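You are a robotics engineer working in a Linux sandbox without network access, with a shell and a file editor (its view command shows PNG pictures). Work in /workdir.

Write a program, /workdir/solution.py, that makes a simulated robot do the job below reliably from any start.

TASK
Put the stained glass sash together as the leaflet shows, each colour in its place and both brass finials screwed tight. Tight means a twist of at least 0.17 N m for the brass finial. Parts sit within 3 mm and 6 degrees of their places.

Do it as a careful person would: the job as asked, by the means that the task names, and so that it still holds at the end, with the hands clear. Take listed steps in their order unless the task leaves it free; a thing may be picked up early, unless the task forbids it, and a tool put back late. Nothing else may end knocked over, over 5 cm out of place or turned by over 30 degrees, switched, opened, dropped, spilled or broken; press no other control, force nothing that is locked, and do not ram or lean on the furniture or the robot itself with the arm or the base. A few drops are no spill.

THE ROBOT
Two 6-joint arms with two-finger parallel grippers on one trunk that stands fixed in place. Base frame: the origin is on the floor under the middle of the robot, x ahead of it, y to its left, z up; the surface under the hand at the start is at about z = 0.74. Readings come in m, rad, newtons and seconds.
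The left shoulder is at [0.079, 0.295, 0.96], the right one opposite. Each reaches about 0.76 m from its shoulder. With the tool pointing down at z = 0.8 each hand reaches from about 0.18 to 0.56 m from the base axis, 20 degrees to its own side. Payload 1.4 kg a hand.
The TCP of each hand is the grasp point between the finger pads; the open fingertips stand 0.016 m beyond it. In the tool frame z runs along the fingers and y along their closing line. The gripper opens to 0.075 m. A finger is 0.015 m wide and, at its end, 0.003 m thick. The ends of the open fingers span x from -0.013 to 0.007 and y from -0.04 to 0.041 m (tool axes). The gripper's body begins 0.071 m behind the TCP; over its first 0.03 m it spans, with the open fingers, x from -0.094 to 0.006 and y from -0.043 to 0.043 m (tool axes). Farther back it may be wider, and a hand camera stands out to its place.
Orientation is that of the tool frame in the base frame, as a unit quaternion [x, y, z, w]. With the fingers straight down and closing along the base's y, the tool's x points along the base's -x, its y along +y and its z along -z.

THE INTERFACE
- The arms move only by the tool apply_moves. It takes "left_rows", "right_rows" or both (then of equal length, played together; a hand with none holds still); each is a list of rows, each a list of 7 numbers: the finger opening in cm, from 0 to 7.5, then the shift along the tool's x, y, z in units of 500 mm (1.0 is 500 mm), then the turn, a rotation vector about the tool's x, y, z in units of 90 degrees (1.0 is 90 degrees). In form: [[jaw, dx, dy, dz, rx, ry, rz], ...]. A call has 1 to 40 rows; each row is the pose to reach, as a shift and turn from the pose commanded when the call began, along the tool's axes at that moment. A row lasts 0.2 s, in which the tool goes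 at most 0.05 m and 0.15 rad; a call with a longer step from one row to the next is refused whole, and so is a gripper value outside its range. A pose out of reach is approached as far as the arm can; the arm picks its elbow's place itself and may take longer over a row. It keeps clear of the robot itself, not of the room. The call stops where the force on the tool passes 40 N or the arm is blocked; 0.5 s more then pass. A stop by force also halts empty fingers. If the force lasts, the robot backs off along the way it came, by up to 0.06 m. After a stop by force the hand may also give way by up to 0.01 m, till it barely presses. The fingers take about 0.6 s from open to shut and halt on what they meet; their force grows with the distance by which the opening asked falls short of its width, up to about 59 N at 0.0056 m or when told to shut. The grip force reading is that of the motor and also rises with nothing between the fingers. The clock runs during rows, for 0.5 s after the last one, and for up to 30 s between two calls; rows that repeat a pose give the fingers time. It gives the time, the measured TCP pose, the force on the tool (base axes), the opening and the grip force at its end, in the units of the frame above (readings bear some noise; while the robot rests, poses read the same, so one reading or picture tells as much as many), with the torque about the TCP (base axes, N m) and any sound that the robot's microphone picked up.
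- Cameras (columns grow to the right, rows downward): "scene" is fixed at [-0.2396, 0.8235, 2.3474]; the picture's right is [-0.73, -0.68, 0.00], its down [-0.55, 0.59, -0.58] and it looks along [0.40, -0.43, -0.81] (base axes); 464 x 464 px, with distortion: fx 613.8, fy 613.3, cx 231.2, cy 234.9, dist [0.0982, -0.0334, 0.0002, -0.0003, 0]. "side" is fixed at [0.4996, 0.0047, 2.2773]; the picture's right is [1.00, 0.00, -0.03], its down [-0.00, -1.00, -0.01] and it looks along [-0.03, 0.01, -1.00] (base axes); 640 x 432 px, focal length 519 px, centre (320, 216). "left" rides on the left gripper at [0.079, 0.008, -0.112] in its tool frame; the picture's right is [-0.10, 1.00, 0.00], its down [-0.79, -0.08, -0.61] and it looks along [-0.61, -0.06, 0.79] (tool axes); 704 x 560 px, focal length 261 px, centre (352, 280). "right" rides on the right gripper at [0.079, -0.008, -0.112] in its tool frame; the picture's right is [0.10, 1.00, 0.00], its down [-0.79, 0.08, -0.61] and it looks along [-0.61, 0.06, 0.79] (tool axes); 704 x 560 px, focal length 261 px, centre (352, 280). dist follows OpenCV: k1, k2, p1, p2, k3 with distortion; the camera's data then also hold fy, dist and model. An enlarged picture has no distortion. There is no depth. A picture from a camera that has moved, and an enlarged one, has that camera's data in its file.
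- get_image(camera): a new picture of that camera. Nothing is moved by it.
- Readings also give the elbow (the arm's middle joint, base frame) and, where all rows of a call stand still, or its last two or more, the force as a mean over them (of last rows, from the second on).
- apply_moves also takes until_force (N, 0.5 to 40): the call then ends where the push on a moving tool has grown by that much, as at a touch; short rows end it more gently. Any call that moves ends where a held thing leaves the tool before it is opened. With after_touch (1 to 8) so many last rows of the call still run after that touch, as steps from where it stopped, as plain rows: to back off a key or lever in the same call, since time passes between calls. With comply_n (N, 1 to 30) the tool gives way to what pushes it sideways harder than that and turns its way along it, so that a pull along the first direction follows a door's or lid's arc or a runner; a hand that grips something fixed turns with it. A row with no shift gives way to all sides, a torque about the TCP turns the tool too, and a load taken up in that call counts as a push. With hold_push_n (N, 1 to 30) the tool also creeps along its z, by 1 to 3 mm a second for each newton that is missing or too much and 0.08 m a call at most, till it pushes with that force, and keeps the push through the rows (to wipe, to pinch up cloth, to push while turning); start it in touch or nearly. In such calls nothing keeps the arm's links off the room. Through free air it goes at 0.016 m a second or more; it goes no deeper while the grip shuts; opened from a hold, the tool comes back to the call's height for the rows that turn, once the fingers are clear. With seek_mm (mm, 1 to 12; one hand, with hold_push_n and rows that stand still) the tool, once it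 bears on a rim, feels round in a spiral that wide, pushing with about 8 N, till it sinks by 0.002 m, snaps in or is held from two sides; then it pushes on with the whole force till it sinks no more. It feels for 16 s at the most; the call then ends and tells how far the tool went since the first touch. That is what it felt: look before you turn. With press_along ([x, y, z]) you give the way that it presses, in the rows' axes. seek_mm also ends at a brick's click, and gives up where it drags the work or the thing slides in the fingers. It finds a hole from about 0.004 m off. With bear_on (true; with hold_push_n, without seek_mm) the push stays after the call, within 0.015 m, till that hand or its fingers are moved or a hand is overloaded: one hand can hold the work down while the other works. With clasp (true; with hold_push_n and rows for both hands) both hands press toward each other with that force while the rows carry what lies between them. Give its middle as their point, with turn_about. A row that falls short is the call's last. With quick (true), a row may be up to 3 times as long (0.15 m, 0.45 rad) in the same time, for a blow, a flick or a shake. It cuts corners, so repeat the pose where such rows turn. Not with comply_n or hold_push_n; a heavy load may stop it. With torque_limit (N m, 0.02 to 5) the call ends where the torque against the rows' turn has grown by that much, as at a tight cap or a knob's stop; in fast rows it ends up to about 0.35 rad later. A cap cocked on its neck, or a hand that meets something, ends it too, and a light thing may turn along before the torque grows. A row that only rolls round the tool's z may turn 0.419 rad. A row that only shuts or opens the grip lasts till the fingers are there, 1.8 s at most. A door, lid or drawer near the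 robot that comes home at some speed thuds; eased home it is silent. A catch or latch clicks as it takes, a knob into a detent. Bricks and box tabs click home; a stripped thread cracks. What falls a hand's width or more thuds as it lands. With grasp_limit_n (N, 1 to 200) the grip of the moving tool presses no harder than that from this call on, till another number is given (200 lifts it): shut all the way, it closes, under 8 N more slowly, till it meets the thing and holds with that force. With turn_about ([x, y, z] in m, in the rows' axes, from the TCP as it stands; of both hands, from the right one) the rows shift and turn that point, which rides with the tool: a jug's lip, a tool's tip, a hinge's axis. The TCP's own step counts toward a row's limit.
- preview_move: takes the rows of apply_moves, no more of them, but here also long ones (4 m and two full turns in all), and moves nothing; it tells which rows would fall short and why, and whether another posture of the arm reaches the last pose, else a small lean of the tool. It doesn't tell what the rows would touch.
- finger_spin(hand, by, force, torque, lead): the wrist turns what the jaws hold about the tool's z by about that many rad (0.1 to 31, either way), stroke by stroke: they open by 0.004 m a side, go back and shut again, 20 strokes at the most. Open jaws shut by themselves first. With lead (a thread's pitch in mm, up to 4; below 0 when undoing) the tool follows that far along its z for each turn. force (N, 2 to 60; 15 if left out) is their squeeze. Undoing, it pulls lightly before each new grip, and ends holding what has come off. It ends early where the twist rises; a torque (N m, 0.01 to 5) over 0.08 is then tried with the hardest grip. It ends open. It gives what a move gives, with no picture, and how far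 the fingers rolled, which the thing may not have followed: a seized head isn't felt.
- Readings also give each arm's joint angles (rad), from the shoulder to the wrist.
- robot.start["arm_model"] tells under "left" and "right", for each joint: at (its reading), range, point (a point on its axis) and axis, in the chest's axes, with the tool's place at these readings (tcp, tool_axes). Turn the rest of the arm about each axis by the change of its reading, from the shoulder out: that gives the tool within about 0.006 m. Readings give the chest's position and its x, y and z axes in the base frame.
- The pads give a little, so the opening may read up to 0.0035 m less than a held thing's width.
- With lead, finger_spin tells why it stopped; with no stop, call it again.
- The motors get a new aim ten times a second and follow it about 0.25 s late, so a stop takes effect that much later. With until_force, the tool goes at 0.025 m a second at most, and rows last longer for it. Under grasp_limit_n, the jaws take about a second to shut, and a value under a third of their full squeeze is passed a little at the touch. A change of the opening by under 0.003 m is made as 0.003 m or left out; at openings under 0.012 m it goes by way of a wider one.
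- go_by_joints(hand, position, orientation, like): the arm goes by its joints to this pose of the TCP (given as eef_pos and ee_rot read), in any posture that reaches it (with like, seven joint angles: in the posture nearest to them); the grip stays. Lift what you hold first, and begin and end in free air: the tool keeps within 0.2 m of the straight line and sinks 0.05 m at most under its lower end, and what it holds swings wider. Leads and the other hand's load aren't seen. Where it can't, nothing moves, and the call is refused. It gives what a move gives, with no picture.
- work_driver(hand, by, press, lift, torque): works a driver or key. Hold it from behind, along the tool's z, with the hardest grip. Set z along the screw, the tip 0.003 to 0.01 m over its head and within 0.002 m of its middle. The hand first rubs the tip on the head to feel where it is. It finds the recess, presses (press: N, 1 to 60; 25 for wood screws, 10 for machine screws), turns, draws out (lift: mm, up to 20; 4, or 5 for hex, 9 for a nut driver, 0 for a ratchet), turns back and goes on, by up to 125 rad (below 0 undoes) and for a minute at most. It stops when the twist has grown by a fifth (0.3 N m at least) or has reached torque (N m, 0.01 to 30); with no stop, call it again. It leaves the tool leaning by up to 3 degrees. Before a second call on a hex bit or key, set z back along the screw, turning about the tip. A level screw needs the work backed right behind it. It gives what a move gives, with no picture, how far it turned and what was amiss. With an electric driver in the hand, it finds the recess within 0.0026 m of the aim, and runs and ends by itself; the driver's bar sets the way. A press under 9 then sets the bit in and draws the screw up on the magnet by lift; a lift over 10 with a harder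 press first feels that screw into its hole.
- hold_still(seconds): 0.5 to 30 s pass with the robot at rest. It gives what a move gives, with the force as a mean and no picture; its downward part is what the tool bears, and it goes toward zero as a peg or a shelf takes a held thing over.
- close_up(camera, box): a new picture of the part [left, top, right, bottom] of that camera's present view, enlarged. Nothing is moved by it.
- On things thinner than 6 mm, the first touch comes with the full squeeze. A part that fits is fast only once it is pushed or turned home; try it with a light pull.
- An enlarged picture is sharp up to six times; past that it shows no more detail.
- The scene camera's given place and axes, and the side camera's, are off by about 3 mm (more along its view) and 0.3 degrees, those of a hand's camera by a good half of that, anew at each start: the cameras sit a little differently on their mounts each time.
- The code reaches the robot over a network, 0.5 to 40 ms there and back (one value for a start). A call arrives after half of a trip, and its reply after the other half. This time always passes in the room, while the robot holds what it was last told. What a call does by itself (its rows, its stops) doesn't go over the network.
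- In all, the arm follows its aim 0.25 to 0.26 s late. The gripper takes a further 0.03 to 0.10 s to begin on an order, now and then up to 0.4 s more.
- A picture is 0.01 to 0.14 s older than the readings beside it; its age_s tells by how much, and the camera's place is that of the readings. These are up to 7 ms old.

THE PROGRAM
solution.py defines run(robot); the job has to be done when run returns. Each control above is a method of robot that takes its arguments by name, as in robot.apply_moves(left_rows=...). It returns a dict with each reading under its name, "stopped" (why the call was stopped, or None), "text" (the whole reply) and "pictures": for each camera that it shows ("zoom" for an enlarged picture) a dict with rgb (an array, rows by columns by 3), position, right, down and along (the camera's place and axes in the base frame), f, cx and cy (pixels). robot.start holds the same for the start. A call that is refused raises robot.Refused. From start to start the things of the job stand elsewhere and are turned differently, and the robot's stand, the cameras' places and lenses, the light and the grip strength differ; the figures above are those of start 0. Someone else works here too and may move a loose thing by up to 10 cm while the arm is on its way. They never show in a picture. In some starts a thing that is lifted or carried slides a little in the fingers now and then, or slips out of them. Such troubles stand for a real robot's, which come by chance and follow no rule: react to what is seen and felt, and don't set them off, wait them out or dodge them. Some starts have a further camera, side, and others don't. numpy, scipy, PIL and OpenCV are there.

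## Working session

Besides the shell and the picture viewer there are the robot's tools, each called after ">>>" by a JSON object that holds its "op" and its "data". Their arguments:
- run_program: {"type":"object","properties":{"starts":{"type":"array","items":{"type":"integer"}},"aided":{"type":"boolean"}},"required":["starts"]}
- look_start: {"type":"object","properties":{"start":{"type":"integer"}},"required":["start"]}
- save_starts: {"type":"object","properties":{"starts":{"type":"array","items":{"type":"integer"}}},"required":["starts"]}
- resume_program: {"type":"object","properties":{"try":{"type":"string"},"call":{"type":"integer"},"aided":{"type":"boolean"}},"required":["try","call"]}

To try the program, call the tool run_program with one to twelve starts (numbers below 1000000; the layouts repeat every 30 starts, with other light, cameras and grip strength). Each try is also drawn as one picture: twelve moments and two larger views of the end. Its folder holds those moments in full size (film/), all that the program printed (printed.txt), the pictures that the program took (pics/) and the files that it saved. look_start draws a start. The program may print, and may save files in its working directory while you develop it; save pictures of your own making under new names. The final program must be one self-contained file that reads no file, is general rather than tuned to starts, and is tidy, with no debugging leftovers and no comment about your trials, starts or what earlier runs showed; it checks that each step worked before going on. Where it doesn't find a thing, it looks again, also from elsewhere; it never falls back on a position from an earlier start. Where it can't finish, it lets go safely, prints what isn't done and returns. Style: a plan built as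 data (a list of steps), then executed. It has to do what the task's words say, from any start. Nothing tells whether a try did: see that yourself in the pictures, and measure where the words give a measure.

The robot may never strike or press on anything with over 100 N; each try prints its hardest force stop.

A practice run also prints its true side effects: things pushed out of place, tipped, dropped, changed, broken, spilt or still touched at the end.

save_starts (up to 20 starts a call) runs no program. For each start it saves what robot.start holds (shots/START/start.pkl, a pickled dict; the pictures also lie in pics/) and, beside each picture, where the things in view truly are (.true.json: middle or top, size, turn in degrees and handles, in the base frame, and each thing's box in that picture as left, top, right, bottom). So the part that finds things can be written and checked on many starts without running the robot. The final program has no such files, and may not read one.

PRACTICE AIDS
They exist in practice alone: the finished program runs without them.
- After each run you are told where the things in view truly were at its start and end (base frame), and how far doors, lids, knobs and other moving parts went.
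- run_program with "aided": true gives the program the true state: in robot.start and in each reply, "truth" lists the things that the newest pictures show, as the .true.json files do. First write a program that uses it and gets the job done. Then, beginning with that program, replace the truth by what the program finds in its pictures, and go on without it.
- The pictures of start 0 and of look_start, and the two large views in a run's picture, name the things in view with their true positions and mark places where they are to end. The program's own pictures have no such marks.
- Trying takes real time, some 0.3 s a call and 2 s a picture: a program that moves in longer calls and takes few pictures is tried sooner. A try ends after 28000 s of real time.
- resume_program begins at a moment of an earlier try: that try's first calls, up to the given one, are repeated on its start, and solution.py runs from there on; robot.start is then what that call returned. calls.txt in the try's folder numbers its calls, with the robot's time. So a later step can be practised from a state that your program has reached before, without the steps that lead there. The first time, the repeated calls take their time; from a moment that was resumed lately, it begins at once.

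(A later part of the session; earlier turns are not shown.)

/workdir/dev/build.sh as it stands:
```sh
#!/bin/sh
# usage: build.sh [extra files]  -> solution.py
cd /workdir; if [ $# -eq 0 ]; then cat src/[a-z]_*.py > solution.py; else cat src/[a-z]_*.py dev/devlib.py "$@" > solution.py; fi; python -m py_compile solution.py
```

```bash
cd /workdir; cat scratch/lg.sh; cat dev/under.py; sh scratch/lg.sh 042_start407 150 280 | cut -c1-200 | head -90
```

```text
#!/bin/sh
# usage: lg.sh run [from] [to]
grep -v -e '^  File' -e '^    [a-zA-Z~^]' -e '^     ' -e 'joints allow a turn.*]$' /workdir/runs/$1*/log.txt | cut -c1-${W:-230} | awk -F'[][ ]' -v a=${2:-0} -v b=${3:-99999} '{n=($2+0>0)?$2+0:n} n>=a && n<=b'
import os
UPTO=3
@wrap(Worker,'carry')
def _(old,s,way):
    if way.body is s.frame and not getattr(s,'planted',0) and arrives(way,s.site):
        s.planted=1; rg=np.random.default_rng(int(os.getcwd()[-3:]) if os.getcwd()[-1].isdigit() else 0); now=s.scene.poses()
        parts=[b for b in s.scene.bodies if b.kind in('cross bar','finial')]
        for k in rg.permutation(len(parts)):
            part=parts[k]; rest=ways_to_lay(part.kind,now[part])[0]
            goals=np.array([at_rest(part.kind,way.goal@shift([rg.uniform(-.13,.13),rg.uniform(-.035,.035),0])@turn(Z,rg.uniform(0,7))@rest) for _ in range(30)])
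            goals=goals[gaps(apply(goals,part.shape.skin),0,without(now,part))>.01]
            move=len(goals) and s.planner.carrying(part,now,goals)
            if move and not move.grasp.rough:
                T=part.pose(); old(s,move); log('PLANTED',part,(inverse(way.goal)@part.pose())[:2,3].round(3)); part.put(None,T); part.jog(1,1); break
    old(s,way)
@wrap(Builder,'free_frame')
def _(old,s): log('FREE',s.frame.pose()[2].round(3)); old(s); log('FREED')
[151 273s w443]   look lr finial 0.40/0.39/0.40/0.39/0.08/0.07/0.07 d[ 0.   0.5  1.   0.4 -0.   0. ]
[153 278s w449]  overview left hand 0.61 ['cross bar']
[154 278s w454]   prove cross bar True [35. 13.] 63 22 [354.49 128.42 747.  ] [-0. -0.  1.]
[154 278s w454] FREED
[154 278s w456] site (33,1,80) bad 0.0 1s croR finL~ fraL
[154 278s w456] CARRY cross bar to (42,-38,23)
[154 278s w456] take cross bar right hand grasp [-19.   0.  24.   0. 170.   0.]  at [35.4 12.8 74.7]
[156 286s w463]   look r cross bar 0.59 d[-0.7 -0.2  0.   0.  -0.   0.1]
[158 288s w466]   look r cross bar 0.57 d[-0.2 -0.1 -0.  -0.  -0.   0.1]
[163 292s w469]   settle 4 [3.46 2.58 3.56] -> [1.2  1.45 0.28] [ 0.19 -0.35  0.24]
[164 293s w470]   width 19.0 force 55
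[167 302s w484]   look r cross bar 0.56 d[ 0.7 -0.2  0.9 -0.2 -0.3 -0.5]
[173 308s w490]   look r cross bar 0.63 d[-0.4  0.  -0.   0.   0.   0. ]
[173 308s w490]   down at (42,-38,23)
[173 308s w490] CARRY finial to (34,53,-105)
[173 308s w490] take finial left hand grasp [ -10.   -1.   13. -165.  -16.  -60.] rough at [66.5  1.6 75.2]
[175 312s w495]   LOST l finial 0.00/0.00/0.00/0.00/0.00/0.00/0.00 d[0. 0. 0. 0. 0. 0.]
[175 312s w495] ### Couldn't bring the frame and the parts in reach yet: the finial isn't where it was.
[175 312s w495]     at prepare > carry > take > locate
[179 319s w502]   LOST lr finial 0.00/0.00/0.00/0.00/0.00/0.00/0.00 d[0. 0. 0. 0. 0. 0.]
[181 323s w508]  overview left hand 0.61 ['finial']
[183 328s w513]  overview right hand 0.59 ['finial']
[186 331s w518]  overview left hand 0.60 ['finial']
[188 334s w524]  overview right hand 0.61 ['finial']
[190 338s w530]  overview left hand 0.66 ['finial']
[193 342s w536]  overview right hand 0.58 ['finial']
[195 345s w541]  overview left hand 0.60 ['finial']
[196 345s w543]   prove finial False [75. -3.] 36 23 21
[197 345s w545]   prove finial False [77. -4.] 35 21 20
[198 345s w548]   prove finial False [75. -3.] 37 21 16
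[199 345s w551]   prove finial False [77. -4.] 36 23 20
[200 345s w553]   prove finial False [75. -3.] 35 21 21
[201 345s w554]   prove finial False [77. -4.] 35 20 19
[203 353s w557]  overview right hand 0.55 ['finial']
[206 359s w562]  overview left hand 0.61 ['finial']
[208 359s w565]   look l finial 0.43/0.43/0.50/0.43/0.06/0.14/0.05 d[ 0.  -0.2  0.3  0.4  0.  -0. ]
[208 359s w565]   prove finial True [75. -3.] 43 43 50 43 6 14 5 [755.44 -30.69 752.5 ] [-1. -0. -0.]
[208 359s w568] site (33,1,80) bad 0.3 2s fraL finR~ finR
[208 359s w571] site (34,-0,80) bad 0.3 2s fraL finR~ finR
[208 359s w576] site (36,2,90) bad 0.3 3s finR~ fraL finR~ finR
[208 359s w579] site (37,4,80) bad 0.3 2s fraL finR~ finR
[208 359s w582] site (33,2,90) bad 0.3 2s fraR finR~ finR~
[208 359s w588] site (37,-0,70) bad 0.3 2s fraL finR~ finR
[208 359s w595] site (37,2,70) bad 0.3 2s fraL finR~ finR
[208 359s w600] site (39,2,90) bad 0.3 3s finR~ fraR finR~ finR
[208 359s w600] CARRY frame to (33,1,80)
[208 359s w600] take frame left hand grasp [134.   0. 140. 110. 110. -30.]  at [48.  -0.3 83.8]
[210 384s w613]   look l frame 0.72 d[ 0.7  0.1  0.   0.  -0.  -0.1]
[212 386s w616]   look l frame 0.71 d[-0.  0.  0.  0. -0. -0.]
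[213 387s w620]   settle 0 [ 0.63 -0.62  1.67] -> [ 0.63 -0.62  1.67] [-0.27 -0.12 -0.2 ]
[214 388s w621]   width 26.7 force 55
[222 407s w642]   look l frame 0.71 d[-0.7 -2.   0.  -0.   0.  -0.2]
[222 407s w642]   down at (33,1,80)
[222 407s w642] CARRY finial to (64,-12,46)
[222 407s w642] take finial right hand grasp [-27.   2.  14. -12.  35. -83.] rough at [75.5 -3.1 75.2]
[224 413s w648]   LOST r finial 0.09/0.11/0.14/0.14/0.11/0.12/0.15 d[-0.  0.  0.  0.  0.  0.]
[224 413s w648] ### Couldn't bring the frame and the parts in reach yet: the finial isn't where it was.
[224 413s w648]     at prepare > carry > take > locate
[228 420s w657]   LOST lr finial 0.01/0.01/0.02/0.02/0.01/0.03/0.01 d[-0.  0.  0.  0.  0.  0.]
[230 425s w662]  overview left hand 0.61 ['finial']
[232 430s w666]  overview right hand 0.58 ['finial']
[234 433s w669]  overview left hand 0.63 ['finial']
[236 436s w673]  overview right hand 0.61 ['finial']
[239 440s w677]  overview left hand 0.65 ['finial']
[241 443s w681]  overview right hand 0.56 ['finial']
[243 446s w684]  overview left hand 0.61 ['finial']
[245 449s w688]  overview right hand 0.58 ['finial']
[247 454s w692]  overview left hand 0.58 ['finial']
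[248 454s w694]   prove finial False [75.  1.] 25 23 18
[249 454s w696]   prove finial False [78.  1.] 24 24 19
[250 454s w698]   prove finial False [76.  1.] 26 24 18
[251 454s w700]   prove finial False [77.  2.] 26 25 20
[252 454s w702]   prove finial False [76.  2.] 25 25 16
[253 454s w704]   prove finial False [78.  1.] 25 25 19
[256 468s w711]  overview right hand 0.58 ['finial']
[258 471s w713]  overview left hand 0.68 ['finial']
[259 471s w715]   prove finial False [76.  2.] 10 17 7
[260 471s w717]   prove finial False [76.  2.] 10 16 5
[261 471s w719]   prove finial False [76.  3.] 8 14 6
[263 478s w724]  overview right hand 0.64 ['finial']
[265 481s w728]  overview left hand 0.63 ['finial']
[267 485s w731]  overview right hand 0.62 ['finial']
[269 488s w735]  overview left hand 0.65 ['finial']
[270 488s w737]   prove finial False [76.  2.] 20 30 12
[271 488s w738]   prove finial False [76.  1.] 20 29 16
[272 488s w740]   prove finial False [76.  2.] 19 28 14
[274 493s w744]  overview right hand 0.65 ['finial']
[274 493s w744] ### Couldn't bring the frame and the parts in reach yet: not found: finial.
[274 493s w744]     at recover > look_round
[276 496s w747]  overview left hand 0.59 ['finial']
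```

```bash
cd /workdir; sh scratch/lg.sh 042_start407 276 700 | cut -c1-170 | grep -v overview | head -70; echo; sh scratch/lg.sh 042_start407 0 150 | grep -e CARRY -e 'down at' -e prove | cut -c1-150 | head -40
```

```text
[278 496s w751]   look l finial 0.42/0.42/0.47/0.43/0.34/0.16/0.28 d[ 0.  -0.2 -0.1 -0.1 -0.   0. ]
[278 496s w751]   prove finial True [76.  2.] 42 42 47 43 34 16 28 [761.65  20.   752.5 ] [-1.  0.  0.]
[278 496s w752] site (33,1,80) bad 1.0 1s 
[278 496s w754] site (33,1,80) bad 1.0 2s fraL
[278 496s w756] site (37,2,90) bad 1.0 2s finR~ fraL
[278 496s w758] site (33,2,90) bad 1.0 2s fraL
[278 496s w760] site (36,-0,70) bad 1.0 2s fraL
[278 496s w762] site (34,-0,90) bad 1.0 2s finR fraL
[278 496s w764] site (34,2,70) bad 1.0 2s fraL
[278 496s w766] site (37,-0,-260) bad 1.0 2s finL~ fraR
[278 496s w766] TASK 2 set in the upright at -43.7 mm
[278 496s w766] take upright left hand grasp [   0.    0.  115. -178.    0.   23.]  at [27.8 26.6 82.8]
[280 518s w782]   look l upright 0.61 d[-0.  -0.1  0.  -0.1 -0.  -0.1]
[282 521s w785]   look l upright 0.60 d[-0.1 -0.   0.   0.1 -0.  -0. ]
[284 524s w787]   settle 1 [1.35 0.78 0.56] -> [ 0.31 -0.6   1.1 ] [-0.36 -0.03  0.49]
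[285 525s w788]   width 23.4 force 55
[290 536s w807]   look lr upright 0.56 d[ 0.2 -0.6  0.4 -0.4  0.2 -0. ]; frame 0.64 d[-0.4 -0.1 -0.   0.   0.  -0. ]
[294 542s w812]   settle 4 [ -3.91  -0.14 -17.68] -> [-0.42 -0.33 -0.6 ] [ 0.01 -0.27 -0.  ]
[296 542s w817]   look lr upright 0.44/0.46/0.44/0.45/0.33/0.21/0.29/0.22/0.34/0.34/0.34 d[-0.1  0.   0.1  0.   0.   0.4]; frame 0.56/0.56/0.55/0.56/0.54/0.56/0.56/0.53/0
[300 548s w824]   settle 4 [-0.42  0.21 -4.55] -> [ 0.43 -0.93  1.66] [-0.05 -0.17  0.14]
[307 553s w830]   look lr upright 0.52 d[ 0.   0.1 -0.   0.  -0.   0. ]; frame 0.49 d[-0.1 -0.1  0.   0.  -0.   0. ]
[307 553s w830]   enter True (-1.0 -1.7 21.3) (-0.7 -1.0 20.3) (0.7 0.4 18.4) (0.8 0.6 18.3) (-0.4 -0.5 17.3) (-0.2 0.3 14.0) (0.4 0.4 12.4) (-0.6 -0.0 11.5) (0.2 -0.5 6.
[310 556s w834]   lower True G(0.4 -0.2 1.5) G(0.4 -0.2 1.5) P(0.5 1.1 -0.2) [0.3 0.1 0. ]
[315 560s w840]   look lr upright 0.65 d[ 0.5  0.3 -0.3  0.   0.   0. ]
[315 560s w840] END 3 {'go_by_joints': [9, 8.52, 0], 'apply_moves': [168, 349.8499999999999, 1335], 'get_image': [42, 30.380000000000003, 0], 'close_up': [96, 95.72999999

[4 3s w11]   prove frame True [53. -0.] 65
[5 3s w42]   prove rack True [ 40. -27.] 66/59/59/61
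[6 3s w69]   prove rack True [49. 28.] 47/69/71/64
[11 3s w106]   prove head rail True [33. -4.] 70
[12 3s w112]   prove cross bar True [58. -8.] 66
[13 3s w117]   prove cross bar True [43. -0.] 62
[19 3s w141]   prove finial True [ 43. -16.] 57 57 56 57 12 23 10
[33 50s w193]   prove cross bar True [55.  1.] 65
[35 50s w199]   prove finial True [68.  1.] 46 47 48 47 23 34 35
[38 59s w210]   prove block True [32. 29.] 62/63/62
[46 73s w232] CARRY cross bar to (40,42,-149)
[62 103s w257]   down at (40,42,-149)
[62 103s w257] CARRY head rail to (42,-46,-153)
[80 128s w281]   down at (42,-46,-153)
[80 128s w281] CARRY cross bar to (35,14,-251)
[96 151s w303]   down at (35,14,-251)
[96 151s w303] CARRY frame to (33,1,80)
[112 185s w343]   down at (33,2,81)
[112 185s w343] CARRY frame to (48,-0,90)
[127 222s w381]   down at (48,-0,90)
```

```bash
cd /workdir; sh scratch/lg.sh 042_start404 40 200 | cut -c1-170 | grep -v overview | head -80
```

```text
[42 77s w217] TASK 1 bring the frame and the parts in reach
[42 77s w226] site (35,-0,90) bad 0.0 1s croR racL fraL
[42 77s w226] CARRY cross bar to (42,-44,-38)
[42 77s w226] take cross bar right hand grasp [ 11.   0.  24.   0. 170.   0.]  at [ 32.  -22.7  74.7]
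[45 87s w234]   LOST r cross bar 0.00/0.01/0.02/0.03 d[ 0.  0. -0.  0.  0.  0.]
[45 87s w234] ### Couldn't bring the frame and the parts in reach yet: the cross bar isn't where it was.
[45 87s w234]     at prepare > carry > take > locate
[51 98s w244]   LOST lr cross bar 0.00/0.00/0.00/0.00 d[ 0.  0. -0.  0.  0.  0.]
[54 104s w250]   prove cross bar True [ 39. -18.] 67 20 [ 394.42 -178.16  747.  ] [-0. -0.  1.]
[54 104s w251] site (35,-0,90) bad 0.0 1s croR racL fraL
[54 104s w251] CARRY cross bar to (42,-42,13)
[54 104s w251] take cross bar right hand grasp [-23.   0.  23.   0. 155.   0.]  at [ 39.4 -17.8  74.7]
[56 109s w254]   look r cross bar 0.64 d[ 1.1 -0.1  0.   0.   0.   0.2]
[58 111s w257]   look r cross bar 0.63 d[ 0.1 -0.1  0.   0.  -0.  -0. ]
[60 114s w258]   settle 1 [1.08 1.17 0.59] -> [-0.4  -0.07  1.09] [-0.03  0.09  0.04]
[61 114s w259]   width 18.7 force 50
[64 119s w264]   look r cross bar 0.56 d[-0.7  0.  -0.1 -0.   0.2 -0.3]
[69 124s w268]   look r cross bar 0.63 d[ 0.1 -0.3  0.   0.  -0.  -0.1]
[69 124s w268]   down at (42,-42,13)
[69 124s w268] CARRY rack to (54,30,-249)
[69 124s w268] take rack left hand grasp [  19.   60.   27. -180.    0.    0.]  at [58.  31.4 75. ]
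[71 129s w273]   look l rack 0.65 d[-0.4 -0.3  0.  -0.   0.   0. ]
[73 131s w275]   look l rack 0.65 d[-0.   0.1 -0.  -0.  -0.   0. ]
[74 132s w275]   settle 0 [-0.46 -0.27  1.36] -> [-0.46 -0.27  1.36] [-0.26 -0.26  0.01]
[75 134s w277]   width 19.8 force 10
[83 144s w288]   look l rack 0.64 d[-0.4  0.3 -0.  -0.  -0.  -0.1]
[83 144s w288]   down at (54,30,-249)
[83 144s w288] CARRY finial to (36,2,-118)
[83 144s w288] take finial left hand grasp [-11.   0.   8.   0.  85.   0.]  at [51.9 45.9 75.3]
[85 151s w294]   look l finial 0.54/0.55/0.55/0.55/0.10/0.23/0.10 d[ 0.   0.3  0.3 -0.   0.  -0. ]
[87 153s w297]   look l finial 0.55/0.54/0.55/0.55/0.11/0.26/0.07 d[ 0.  -0.1  0.1 -0.1  0.  -0. ]
[88 155s w298]   settle 0 [ 0.04  0.39 -1.1 ] -> [ 0.04  0.39 -1.1 ] [ 0.15  0.21 -0.04]
[89 156s w299]   width 23.5 force 50
[92 167s w315]   look l finial 0.46 d[-0.  -0.  -0.   0.1  0.3 -0. ]
[98 173s w321]   look l finial 0.50/0.49/0.49/0.49/0.08/0.15/0.06 d[ 0.  -1.2 -0.3  0.2  0.  -0. ]
[98 173s w321]   down at (36,2,-118)
[98 173s w321] PLANTED finial [ 0.02 -0.01]
[98 173s w321] CARRY frame to (35,-0,90)
[98 173s w321] take frame left hand grasp [134.   0. 140. 110. 110. -30.]  at [56.8  3.6 83.8]
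[100 179s w326]   look l frame 0.71 d[-0.2  0.2  0.  -0.  -0.   0. ]
[102 180s w328]   look l frame 0.66 d[ 0.1  0.   0.  -0.  -0.   0. ]
[103 182s w329]   settle 0 [-0.52  0.65 -0.96] -> [-0.52  0.65 -0.96] [ 0.23 -0.08 -0.07]
[104 183s w330]   width 26.8 force 50
[112 205s w367]   LOST l frame 0.05/0.06/0.06/0.07/0.06/0.05/0.05/0.05/0.05/0.05/0.05/0.06/0.05/0.05 d[-0.  0.  0.  0.  0.  0.]
[112 205s w367] ### Couldn't bring the frame and the parts in reach yet: the frame isn't where it was.
[112 205s w367]     at prepare > carry > set_down > locate
[116 218s w396]   LOST lr frame 0.09/0.08/0.09/0.09/0.09/0.10/0.07/0.05/0.06/0.08/0.11/0.11/0.11/0.06 d[-0.  0.  0.  0.  0.  0.]
[119 239s w414]   prove frame True [35. -1.] 69 [351.42  -5.37 837.5 ] [0. 0. 1.]
[119 239s w415] site (35,-1,75) bad 0.0 1s croR croL
[119 239s w415] CARRY cross bar to (44,-12,-75)
[119 239s w415] take cross bar right hand grasp [  0.   0.  24.   0. 175.   0.]  at [43.3 -2.6 74.7]
[121 246s w420]   LOST r cross bar 0.09/0.07/0.07/0.09 d[ 0. -0.  0.  0.  0.  0.]
[121 246s w420] ### Couldn't bring the frame and the parts in reach yet: the cross bar isn't where it was.
[121 246s w420]     at prepare > carry > take > locate
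[124 250s w427]   LOST lr cross bar 0.07/0.07/0.07/0.07 d[ 0. -0.  0.  0.  0.  0.]
[129 261s w441]   prove cross bar True [45. -3.] 54 24 [450.92 -29.36 747.  ] [-0. -0.  1.]
[129 261s w444] site (35,-1,75) bad 0.0 1s croL
[129 261s w444] CARRY cross bar to (50,12,-77)
[129 261s w444] take cross bar left hand grasp [ 20.   0.  24.   0. 180.   0.]  at [44.7 13.1 74.7]
[131 268s w449]   look l cross bar 0.64 d[-0.3 -1.4  0.  -0.  -0.  -0.1]
[133 270s w452]   look l cross bar 0.61 d[ 0.2  0.1  0.  -0.  -0.  -0. ]
[134 271s w453]   settle 0 [ 1.45 -0.71  1.31] -> [ 1.45 -0.71  1.31] [-0.29 -0.2   0.06]
[135 272s w454]   width 18.9 force 50
[138 275s w459]   look l cross bar 0.57 d[ 0.3 -0.   0.2 -0.1 -0.2 -0.1]
[144 281s w465]   look l cross bar 0.60 d[-0.4 -0.7  0.  -0.  -0.  -0.1]
[144 281s w465]   down at (50,12,-77)
[144 281s w465] TASK 2 set in the upright at -43.7 mm
[144 281s w465] take upright left hand grasp [   0.    0.  115. -176.    0.   39.]  at [36.2 41.1 82.8]
[146 289s w476]   look l upright 0.64 d[-0.1  0.2 -0.  -0.   0.1 -0.2]
[148 292s w480]   look l upright 0.48 d[-0.1  0.  -0.   0.  -0.  -0.2]
[149 293s w480]   settle 0 [ 1.02 -0.27  0.85] -> [ 1.02 -0.27  0.85] [-0.04 -0.22 -0.27]
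[150 294s w482]   width 23.3 force 50
[155 307s w508]   look lr upright 0.61 d[-0.  -1.3  0.3 -0.7  0.1 -0.1]; frame 0.69 d[-0.6 -0.2  0.   0.  -0.   0.1]
[158 312s w513]   settle 3 [ -3.25  -0.72 -15.98] -> [ 0.26  1.1  -0.03] [ 0.19 -0.05  0.01]
[160 312s w515]   look lr upright 0.50 d[ 0.4  0.   0.5  0.  -0.1  0.1]; frame 0.65 d[-0.1 -0.1  0.   0.   0.   0.2]
[163 314s w518]   settle 3 [ 0.65  0.84 -3.65] -> [ 0.53 -0.91  0.55] [ 0.12 -0.13 -0.19]
[168 317s w525]   look lr upright 0.53 d[ 0.2  0.1  0.3  0.1 -0.  -0.1]; frame 0.49 d[-0.7  0.  -0.   0.  -0.   0. ]
[168 317s w525]   enter True (-0.4 1.3 19.8) (0.2 1.1 19.4) (0.7 0.8 19.4) (0.7 0.8 19.4) (0.1 0.9 15.6) (0.1 0.3 13.4) (0.3 0.7 7.9) [ 0.2  0.1 -0.2]
[169 318s w527]   lower True G(-0.1 -0.4 0.3) [ 0.2 -0.1  0.1]
[175 325s w536]   look lr upright 0.65 d[ 0.3 -0.2 -0.2 -0.  -0.   0.2]
```

```bash
cd /workdir; export OMP_NUM_THREADS=1; cat scratch/sts.sh; sed -n 1,40p scratch/st.py; cp -r src bak_src_042; sh dev/build.sh; (python scratch/st.py rm 0:15 > scratch/out_a.txt 2>&1 &) ; (python scratch/st.py rm 15:30 > scratch/out_b.txt 2>&1 &) ; echo started
```

```text
cat $* | sort -k1,1 -k2,2n | awk '$3!="OK" || ($6!="[]" && !($6~/dropped/ && $0!~/,/)) {print; next} {n++; t+=$5} END {print n" clean, mean cpu",t/(n+1e-9)}' | cut -c1-190 | tail -25
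# st.py mode seeds : planner stress test in the mock. mode: r (real layout seed%30) | s (synthetic), + d (drop small) p (drop pane) u (drop upright)
import sys; MODE,SEEDS=sys.argv[1],sys.argv[2:]; sys.argv=sys.argv[:1]
exec(open('/workdir/scratch/r1.py').read()); os.makedirs('/workdir/scratch/st',exist_ok=True)
CAL=np.load('/workdir/scratch/calib.npy'); LAY=[]
for n in range(30):
    sc=Scene(Stub(n)); from_truth(sc,things(n)); LAY.append(sc)
def flat(kind,T): return apply(T,SHAPES[kind].skin)[:,:2]
def reach(T): return min(np.linalg.norm(T[:2,3]-arm_base(h)[:2]) for h in SIDE)
def survey(s):
    rg=np.random.default_rng(SEED); sc=s.scene; from_truth(sc,things(SEED%30))
    if 's' in MODE:
        loose=sorted([b for b in sc.bodies if not b.carrier],key=lambda b:['frame','rack','block','head rail','cross bar','finial'].index(b.kind))
        while True:
            placed=[]
            for b in loose:
                for _ in range(60):
                    c=[o for o in LAY[rg.integers(30)].all(b.kind) if b.kind!='rack' or o.pose()[1,3]*b.pose()[1,3]>0]; T=c[rg.integers(len(c))].pose()
                    small=b.kind in('cross bar','finial'); T=shift([*T[:2,3]+rg.normal(0,.02 if small else .008,2),0])@turn(Z,rg.uniform(-3.2,3.2) if small else rg.normal(0,.06))@shift([*-T[:2,3],0])@T
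                    p=flat(b.kind,T)
                    if reach(T)<.69 and p[:,0].min()>.21 and all(cdist(p,o).min()>.018 and (b.kind=='frame' or np.linalg.norm(p.mean(0)-o.mean(0))>.05) for o in placed): placed.append(p); b.local=T; break
                else: break
            else: break
    for a in s.arms: a.camera.local=a.camera.local
    for a,c in zip(s.arms,CAL[rg.integers(len(CAL),size=2),[0,1]]): sc.filter.mean[a.places]=c
    sc.table=ConvexHull(grid((.19,1.0),(-.68,.68))).equations
    s.missing=[]; s.frame=s.planner.frame=sc.all('frame')[0]
    for a in s.arms: s.travel(a,REST)
    s.rg=rg; s.todrop=None
    if 'd' in MODE: s.todrop=(rg.choice(['finial','cross bar','head rail']),rg.integers(2))
    if 'p' in MODE: s.todrop=('pane',rg.integers(6))
    if 'u' in MODE: s.todrop=('upright',rg.integers(2))
PLAN[0]=PLAN[0]._replace(action=survey)
@wrap(Hands,'travel')
def _(old,s,arm,goal,**k):
    b=s.scene.held(arm); q0=arm.q; old(s,arm,goal,**k)
    if b and getattr(s,'todrop',None) and s.todrop[0] in b.kind:
        if s.todrop[1]: s.todrop=(s.todrop[0],s.todrop[1]-1); return
        s.todrop=None; rg=s.rg; rests=RESTS[b.kind]; st=s.scene.poses([b])
        for i in range(500):
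            P=(arm.links(q0+rg.uniform(0,.8)*(arm.q-q0))[6]@b.relative())[:2,3]+rg.normal(0,.02+i*3e-4,2)
started
```

```bash
cd /workdir; cat src/a_geometry.py src/b_shapes.py
```

```text
"""Assembles the stained glass sash.

The program keeps a model of the table top, with the pose of every part, of both hands and of the cameras in one
Kalman filter. Pictures correct the model by fitting the parts' edges; all moves are planned in the model.
"""
import contextlib
import itertools
from collections import namedtuple

import cv2
import numpy as np
from scipy.linalg import block_diag
from scipy.spatial import ConvexHull
from scipy.spatial.distance import cdist
from scipy.spatial.transform import Rotation

# ---------------------------------------------------------------------------------------------------------------------
# Geometry. Lengths are in metres, angles in radians; a pose is a 4 x 4 matrix, a twist a shift and a rotation vector.

MM, DEG = 0.001, np.pi / 180
X, Y, Z = np.eye(3)
TABLE_Z = 0.74


class Trouble(Exception):
    """A step did not work out."""


def unit(v):
    return v / np.maximum(np.linalg.norm(v, axis=-1, keepdims=True), 1e-12)


def skew(v):
    return np.array([[0, -v[2], v[1]], [v[2], 0, -v[0]], [-v[1], v[0], 0]])


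def shift(v):
    """The pose (or poses) that only shifts by v."""
    v = np.asarray(v, float)
    T = np.zeros(v.shape[:-1] + (4, 4)) + np.eye(4)
    T[..., :3, 3] = v
    return T


def turn(axis, angle):
    """The pose (or poses) that only turns about a unit axis."""
    angle = np.asarray(angle, float)[..., None, None]
    K = np.zeros((4, 4))
    K[:3, :3] = skew(axis)
    return np.eye(4) + np.sin(angle) * K + (1 - np.cos(angle)) * (K @ K)


def pose(position, rotation):
    T = shift(position)
    T[:3, :3] = rotation.as_matrix()
    return T


def inverse(T):
    out = np.zeros_like(T)
    out[..., :3, :3] = np.swapaxes(T[..., :3, :3], -1, -2)
    out[..., :3, 3] = -np.einsum("...ji,...j->...i", T[..., :3, :3], T[..., :3, 3])
    out[..., 3, 3] = 1
    return out


def apply(T, points):
    """Points (n x 3) carried by a pose, or by each of many poses."""
    return np.asarray(points, float) @ np.swapaxes(T[..., :3, :3], -1, -2) + T[..., None, :3, 3]


def as_pose(twist):
    return pose(twist[:3], Rotation.from_rotvec(twist[3:]))


def as_twist(T):
    return np.r_[T[:3, 3], Rotation.from_matrix(T[:3, :3]).as_rotvec()]


def adjoint(T):
    """Carries a twist from the axes of T to the outer axes."""
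    R = T[:3, :3]
    return np.block([[R, skew(T[:3, 3]) @ R], [np.zeros((3, 3)), R]])


def between(A, B, count):
    """Poses on the straight way from A (left out) to B."""
    step = as_twist(inverse(A) @ B)
    return np.array([A @ as_pose(step * (k + 1) / count) for k in range(count)])


def grid(*axes):
    return np.array(list(itertools.product(*axes)), float)


# ---------------------------------------------------------------------------------------------------------------------
# Kinematics of the arms, for one set of joint angles or for many at once.

SIDE = {"left": 1.0, "right": -1.0}
JOINT_LOW = np.array([-2.583, -1.536, 0.3, -1.536, 0.035, -2.059])
JOINT_HIGH = np.array([3.019, 2.059, 3.054, 1.536, 3.107, 2.059])
JOINT_ZERO = np.array([0, 0, 0, 0, np.pi / 2, 0])
LINKS = np.array([[0.02, 0, 0], [0, 0, 0.264], [-0.06, 0, 0.245], [0, 0, 0.074], [0, 0, 0], [0.044, 0, 0.1663]])
ARM_MASSES = [(1, LINKS[1] / 2, 1.2), (2, LINKS[2] / 2, 1.0), (3, LINKS[3] / 2, 0.85), (5, [0, 0, 0.066], 0.6)]


def arm_base(hand):
    return np.array([0.06, 0.3 * SIDE[hand], 0.96])


def joint_axes(hand):
    return np.array([-SIDE[hand] * Z, Y, Y, Y, -SIDE[hand] * X, -SIDE[hand] * Z])


def chain(hand, q):
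    """The poses of the six links, each at its joint, and last that of the tool."""
    T, poses = shift(arm_base(hand)), []
    for j, axis in enumerate(joint_axes(hand)):
        poses.append(T @ turn(axis, q[..., j] - JOINT_ZERO[j]))
        T = poses[-1] @ shift(LINKS[j])
    return np.stack(poses + [T], axis=-3)


def joint_twists(hand, links):
    """The twist that a turn of each joint gives the tool (6 x 6, in base axes about the base's origin)."""
    axes = np.einsum("...jab,jb->...ja", links[..., :6, :3, :3], joint_axes(hand))
    return np.swapaxes(np.concatenate([np.cross(links[..., :6, :3, 3], axes), axes], axis=-1), -1, -2)


def joints_for(hand, T):
    """The joint angles, elbow up, that put the tool at T; NaN where T is too far away."""
    side, R = SIDE[hand], T[..., :3, :3]
    wrist = T[..., :3, 3] - R @ LINKS[5] - arm_base(hand)
    heading = np.arctan2(wrist[..., 1], wrist[..., 0])
    R = turn(Z, -heading)[..., :3, :3] @ R
    pitch = np.arctan2(R[..., 0, 2], R[..., 2, 2]) % (2 * np.pi)
    lean = np.arcsin(np.clip(R[..., 1, 2], -1, 1))
    roll = np.arctan2(R[..., 1, 0], R[..., 1, 1])
    out = np.hypot(wrist[..., 0], wrist[..., 1]) - LINKS[0, 0] - LINKS[3, 2] * np.sin(pitch)
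    up = wrist[..., 2] - LINKS[3, 2] * np.cos(pitch)
    upper, fore = np.linalg.norm(LINKS[1:3], axis=1)
    cos = (out ** 2 + up ** 2 - upper ** 2 - fore ** 2) / (2 * upper * fore)
    bend = np.arccos(np.where(np.abs(cos) <= 1, cos, np.nan))
    shoulder = np.arctan2(out, up) - np.arctan2(fore * np.sin(bend), upper + fore * cos)
    elbow = bend + np.arctan2(-LINKS[2, 0], LINKS[2, 2])
    return np.stack([-side * heading, shoulder, elbow, pitch - shoulder - elbow, np.pi / 2 + side * lean, -side * roll], -1)


def gravity_load(hand, links, masses):
    """The torque at each joint from masses, each given as link, centre and kg."""
    axes = np.einsum("...jab,jb->...ja", links[..., :6, :2, :3], joint_axes(hand))
    load = np.zeros(axes.shape[:-1])
    for k, centre, mass in masses:
        lever = apply(links[..., k, :, :], [centre]) - links[..., :6, :3, 3]
        load += (np.arange(6) <= k) * 9.81 * mass * (axes[..., 1] * lever[..., 0] - axes[..., 0] * lever[..., 1])
    return load


# ---------------------------------------------------------------------------------------------------------------------
# The shapes of the parts. Their sizes are given in mm; each stands on its own origin, with its length along x.

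TABLE, WOOD, BRASS, RED, GREEN, BLUE, YELLOW, PAPER, STEEL, HOLE, UNKNOWN = range(11)
COLOURS = np.array([[85, 115, 138], [155, 100, 58], [170, 130, 40], [170, 30, 30], [20, 125, 60], [30, 60, 160],
                    [205, 145, 15], [205, 195, 182], [140, 140, 140], [35, 22, 12], [0, 0, 0]], float)
GLASS = {"red": RED, "green": GREEN, "blue": BLUE, "yellow": YELLOW}
RAIL_TOP, STILE_TOP, STUD_TOP, STUD_X, MORTISE_X, BAY_X, RACK_PITCH = 26, 163, 195, 136, 43.7, 87.4, 60


class Solids:
    """A union of convex solids, each given by its corners."""

    def __init__(self, clouds):
        self.hulls = [ConvexHull(cloud) for cloud in clouds]
        planes = [np.unique(np.round(hull.equations, 7) + 0.0, axis=0) for hull in self.hulls]
        self.planes, self.firsts = np.vstack(planes), np.cumsum([0] + [len(p) for p in planes[:-1]])

    def distance(self, points):
        """How far each point lies outside, at least; below zero it lies inside."""
        heights = points @ self.planes[:, :3].T + self.planes[:, 3]
        return np.maximum.reduceat(heights, self.firsts, axis=1).min(axis=1)

    def hits(self, origin, rays):
        """Where each ray first enters, as a multiple of the ray; infinite where it misses."""
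        slope = rays @ self.planes[:, :3].T
        t = -(self.planes[:, :3] @ origin + self.planes[:, 3]) / np.where(np.abs(slope) < 1e-12, 1e-12, slope)
        enter = np.maximum.reduceat(np.where(slope <= -1e-12, t, -np.inf), self.firsts, axis=1)
        leave = np.minimum.reduceat(np.where(slope > -1e-12, t, np.inf), self.firsts, axis=1)
        return np.where((enter < leave) & (leave > 0), enter, np.inf).min(axis=1)

    def edges(self):
        """Each edge as its two ends, the normals of its two faces and the number of its solid."""
        for k, hull in enumerate(self.hulls):
            for face, (corners, beside) in enumerate(zip(hull.simplices, hull.neighbors)):
                for opposite, other in enumerate(beside):
                    n1, n2 = hull.equations[[face, other], :3]
                    if other > face and n1 @ n2 < 0.99999:
                        yield (*hull.points[np.delete(corners, opposite)], n1, n2, k)


def along(a, b, spacing):
    count = max(1, int(np.linalg.norm(b - a) / spacing))
    return a + (np.arange(count)[:, None] + 0.5) / count * (b - a)


class Shape(Solids):
    """A part: its solids, a rough hull to keep clear of, and points along the edges that can show in a picture."""

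    def __init__(self, material, solids, steel=(), holes=(), doubt=0.08, spacing=1.5):
        clouds = [np.asarray(cloud) * MM for cloud in (*solids, *steel)]
        super().__init__(clouds)
        self.material, self.doubt, self.spacing = material, doubt * MM, spacing * MM
        self.rough = Solids([cloud if len(cloud) <= 8 else bounding_box(cloud) for cloud in clouds])
        self.vertices = np.vstack(clouds)
        self.box = bounding_box(self.vertices)
        self.centre, self.radius = self.box.mean(axis=0), np.linalg.norm(np.ptp(self.box, axis=0)) / 2
        inner = np.random.default_rng(0).uniform(self.box[0], self.box[-1], (4000, 3))
        self.inner = inner[self.distance(inner) < 0][:int(30 + 400 * self.radius)]
        self.skin = np.vstack([[a, *along(a, b, 8 * MM), b] for a, b, *_ in self.rough.edges()])
        self.skin = self.skin[np.unique(np.round(self.skin / (3 * MM)), axis=0, return_index=True)[1]]
        edges = [(a, b, n1, n2, material if k < len(solids) else STEEL) for a, b, n1, n2, k in self.edges()]
        for rim in holes:
            face = unit(np.cross(rim[1] - rim[0], rim[2] - rim[1]))
            edges += [(a, b, face, np.cross(face, unit(b - a)), HOLE) for a, b in zip(rim * MM, np.roll(rim, -1, axis=0) * MM)]
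        rows = np.array([[*point, *unit(b - a), *n1, *n2, kind, number] for number, (a, b, n1, n2, kind) in enumerate(edges)
                         for point in along(a, b, self.spacing)])
        rows = rows[(rows[:, 12] == HOLE) | self.is_crease(rows[:, :3], rows[:, 3:6], rows[:, 6:9])]
        self.points, self.tangents, self.normals1, self.normals2 = (rows[:, i:i + 3] for i in (0, 3, 6, 9))
        self.materials, self.edge_numbers = rows[:, 12:].astype(int).T
        self.rounded = np.sum(self.normals1 * self.normals2, axis=1) > 0.85

    def is_crease(self, points, tangents, normals):
        """Tells the true edges from those that lie inside the part, or flat in one of its faces."""
        across = np.cross(tangents, normals)
        inside = sum(self.distance(points + 0.2 * MM * (np.cos(a) * normals + np.sin(a) * across)) < 0
                     for a in (np.arange(32) + 0.5) * np.pi / 16)
        return (inside != 16) & (inside < 29)


def bounding_box(points):
    return grid(*zip(points.min(axis=0), points.max(axis=0)))


def span(width, middle=0.0):
    return middle - width / 2, middle + width / 2


def lathe(profile, x=0.0, sides=16):
    return np.array([[x + r * np.cos(a), r * np.sin(a), z] for r, z in profile for a in np.arange(sides) * 2 * np.pi / sides])


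def prism(xs, section):
    return np.array([[x, y, z] for x in xs for y, z in section])


def slab(length, width, height, radius):
    """A board with rounded edges."""
    ball = lathe([(radius * np.cos(a), radius * np.sin(a)) for a in np.arange(-90, 91, 30) * DEG], sides=8)
    return np.vstack([ball + c for c in grid(span(length - 2 * radius), span(width - 2 * radius), (radius, height - radius))])


def cheeks(xs, foot, top):
    """The two walls of a groove for the glass, with its wider mouth at the top."""
    return [prism(xs, [(s * 2.5, foot), (s * 12, foot), (s * 12, top), (s * 4.5, top), (s * 2.5, top - 3.3)]) for s in (-1, 1)]


def make_shapes():
    frame = [slab(326, 70, 8, 3.5), grid(span(306), span(40), (8, RAIL_TOP))]
    upright = [grid(span(10), span(16), (0, 17)), grid(span(10), span(24), (17, 154)),
               lathe([(4.3, 154), (4.3, 159), (1.6, 164)])]
    cross_bar = [grid(span(65.7), span(6.7), (3.3, 10.7)), grid(span(76), span(4), span(7.2, 7))]
    rack = [slab(90, 170, 6, 2.9)]
    for s in (-1, 1):
        frame += [grid((s * 126.1, s * 148), span(24), (RAIL_TOP, STILE_TOP)), *cheeks((s * 121.1, s * 126.1), RAIL_TOP, STILE_TOP)]
        upright += cheeks((s * 5, s * 10), 17, 154)
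        cross_bar.append(prism(span(65.7), [(s * y, z) for y, z in ((10, 0), (10, 14), (4.7, 14), (3.35, 10.7), (3.35, 3.3), (4.7, 0))]))
        rack += [grid(span(89.6), span(7.1, k * RACK_PITCH + s * 6.35), (6, 19.5)) for k in (-1, 0, 1)]
    studs = [lathe([(3, STILE_TOP), (3, STUD_TOP - 1), (2, STUD_TOP)], s * STUD_X, 12) for s in (-1, 1)]
    mortises = [grid(span(10.4, s * MORTISE_X), span(16.5), [RAIL_TOP])[[0, 2, 3, 1]] for s in (-1, 1)]
    sockets = [grid(span(11), span(17, s * 35), [22.7])[[0, 2, 3, 1]] for s in (-1, 1)]
    bores = [lathe([(r, 20)], s * x) for s in (-1, 1) for r, x in ((3.5, STUD_X), (4.5, MORTISE_X))]
    finial = [lathe([(12.5, 0), (12.5, 14.4)], sides=24), lathe([(12.4, 14.4), (9.7, 20.8), (3.75, 25.6)], sides=24),
              lathe([(3.75, 25.6), (1, 32)], sides=12)]
    leaflet = [prism(span(420), [(0, 0), (3, 0), (148, 274), (151, 274)]), grid(span(420), (0, 200), (0, 2))]
    return {"frame": Shape(WOOD, frame, studs, mortises), "upright": Shape(WOOD, upright), "cross bar": Shape(WOOD, cross_bar),
            "head rail": Shape(WOOD, [grid(span(306), span(30), (0, 20))], holes=bores),
            "finial": Shape(BRASS, finial, holes=[lathe([(4.2, 0)])[::-1]], doubt=0.2), "rack": Shape(WOOD, rack, spacing=3),
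            "block": Shape(WOOD, [slab(60, 130, 6, 2.9), grid(span(60), span(130), (6, 22.7))], holes=sockets, doubt=0.2, spacing=3),
            "leaflet": Shape(PAPER, leaflet, spacing=20),
            **{name + " pane": Shape(glass, [grid(span(76), span(4), (0, 64))]) for name, glass in GLASS.items()}}


SHAPES = make_shapes()

# The robot as balls (x, y, z, radius). A finger is a wedge: straight on the camera's side, slanted on the other.
FINGER_Z = [-58, -51, -46, -37, -21, 0, 16]
FINGER_BACK, FINGER_THICKNESS, FINGER_FRONT = [-97, -97, -80, -60, -40, -19, -5], [38, 36, 32, 26, 18, 10, 3], 8
OPEN_FINGER_OUTLINE = np.array([[-30, 38.4, -11], [-5, 37.6, 16.3], [7, 37.3, 12.7], [7, 39.4, 12.7], [7, 44.35, -13.7], [7, 49.1, -25]]) * MM


def finger_balls():
    balls = []
    for z in (14.5, 11, 7, 2, -4, -12, -21, -31, -42):
        radius, back = np.interp(z, FINGER_Z, FINGER_THICKNESS) / 2, np.interp(z, FINGER_Z, FINGER_BACK)
        xs = np.linspace(back + 1.3 * radius, FINGER_FRONT - radius, int((FINGER_FRONT - back) / radius / 1.3))
        balls += [[x, radius, z, radius] for x in xs]
    for z in np.arange(10, -52, -5):
        balls += [[np.interp(z, FINGER_Z, FINGER_BACK) + 2, 1.5, z, 1.5], [FINGER_FRONT - 1.5, 1.5, z, 1.5]]
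    return np.array(balls + [[x, y, -58, 9] for x in np.linspace(-92, 0, 7) for y in (9, 29)]) * MM


FINGER_BALLS = finger_balls()
HAND_BALLS = np.vstack([grid(np.linspace(-88, -3, 5), (-31, -10, 10, 31), [-75], [16]), grid([-44], [0], (-110, -140), [36]),
                        [[-80, 0, -100, 20]]]) * MM
CAMERA_BALLS = np.vstack([grid(np.arange(-5, 70, 14), [0], [-122], [9]), [[88, 0, -122, 23]]]) * MM
ARM_BALLS = {1: grid([0], [0], np.linspace(53, 264, 5), [50]) * MM,
             2: np.vstack([[-30, 0, 0, 45], grid([-60], [0], np.linspace(30, 245, 7), [38])]) * MM,
             3: np.array([[0, 0, 37, 40], [0, 0, 74, 40], [-45, 0, 40, 30], [-70, 0, 72, 45], [-76, 0, 98, 27]]) * MM}
SHUT_HAND = np.vstack([FINGER_BALLS, FINGER_BALLS * [1, -1, 1, 1], HAND_BALLS, CAMERA_BALLS])
SPREAD = np.outer(np.sign(SHUT_HAND[:, 1]) * (np.arange(len(SHUT_HAND)) < 2 * len(FINGER_BALLS)), [0, 0.5, 0, 0])
COARSE = np.flatnonzero((SHUT_HAND[:, 3] > 8 * MM) | (SHUT_HAND[:, 2] > 0.012))


def hand_balls(opening):
    """The balls of a hand in the tool's axes, for one opening or for many."""
    return SHUT_HAND + np.multiply.outer(opening, SPREAD)


def arm_balls(links):
    """The centres and radii of the balls that make up an arm without its hand."""
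    centres = [apply(links[..., k, :, :], balls[:, :3]) for k, balls in ARM_BALLS.items()]
    return np.concatenate(centres, axis=-2), np.concatenate([balls[:, 3] for balls in ARM_BALLS.values()])
```

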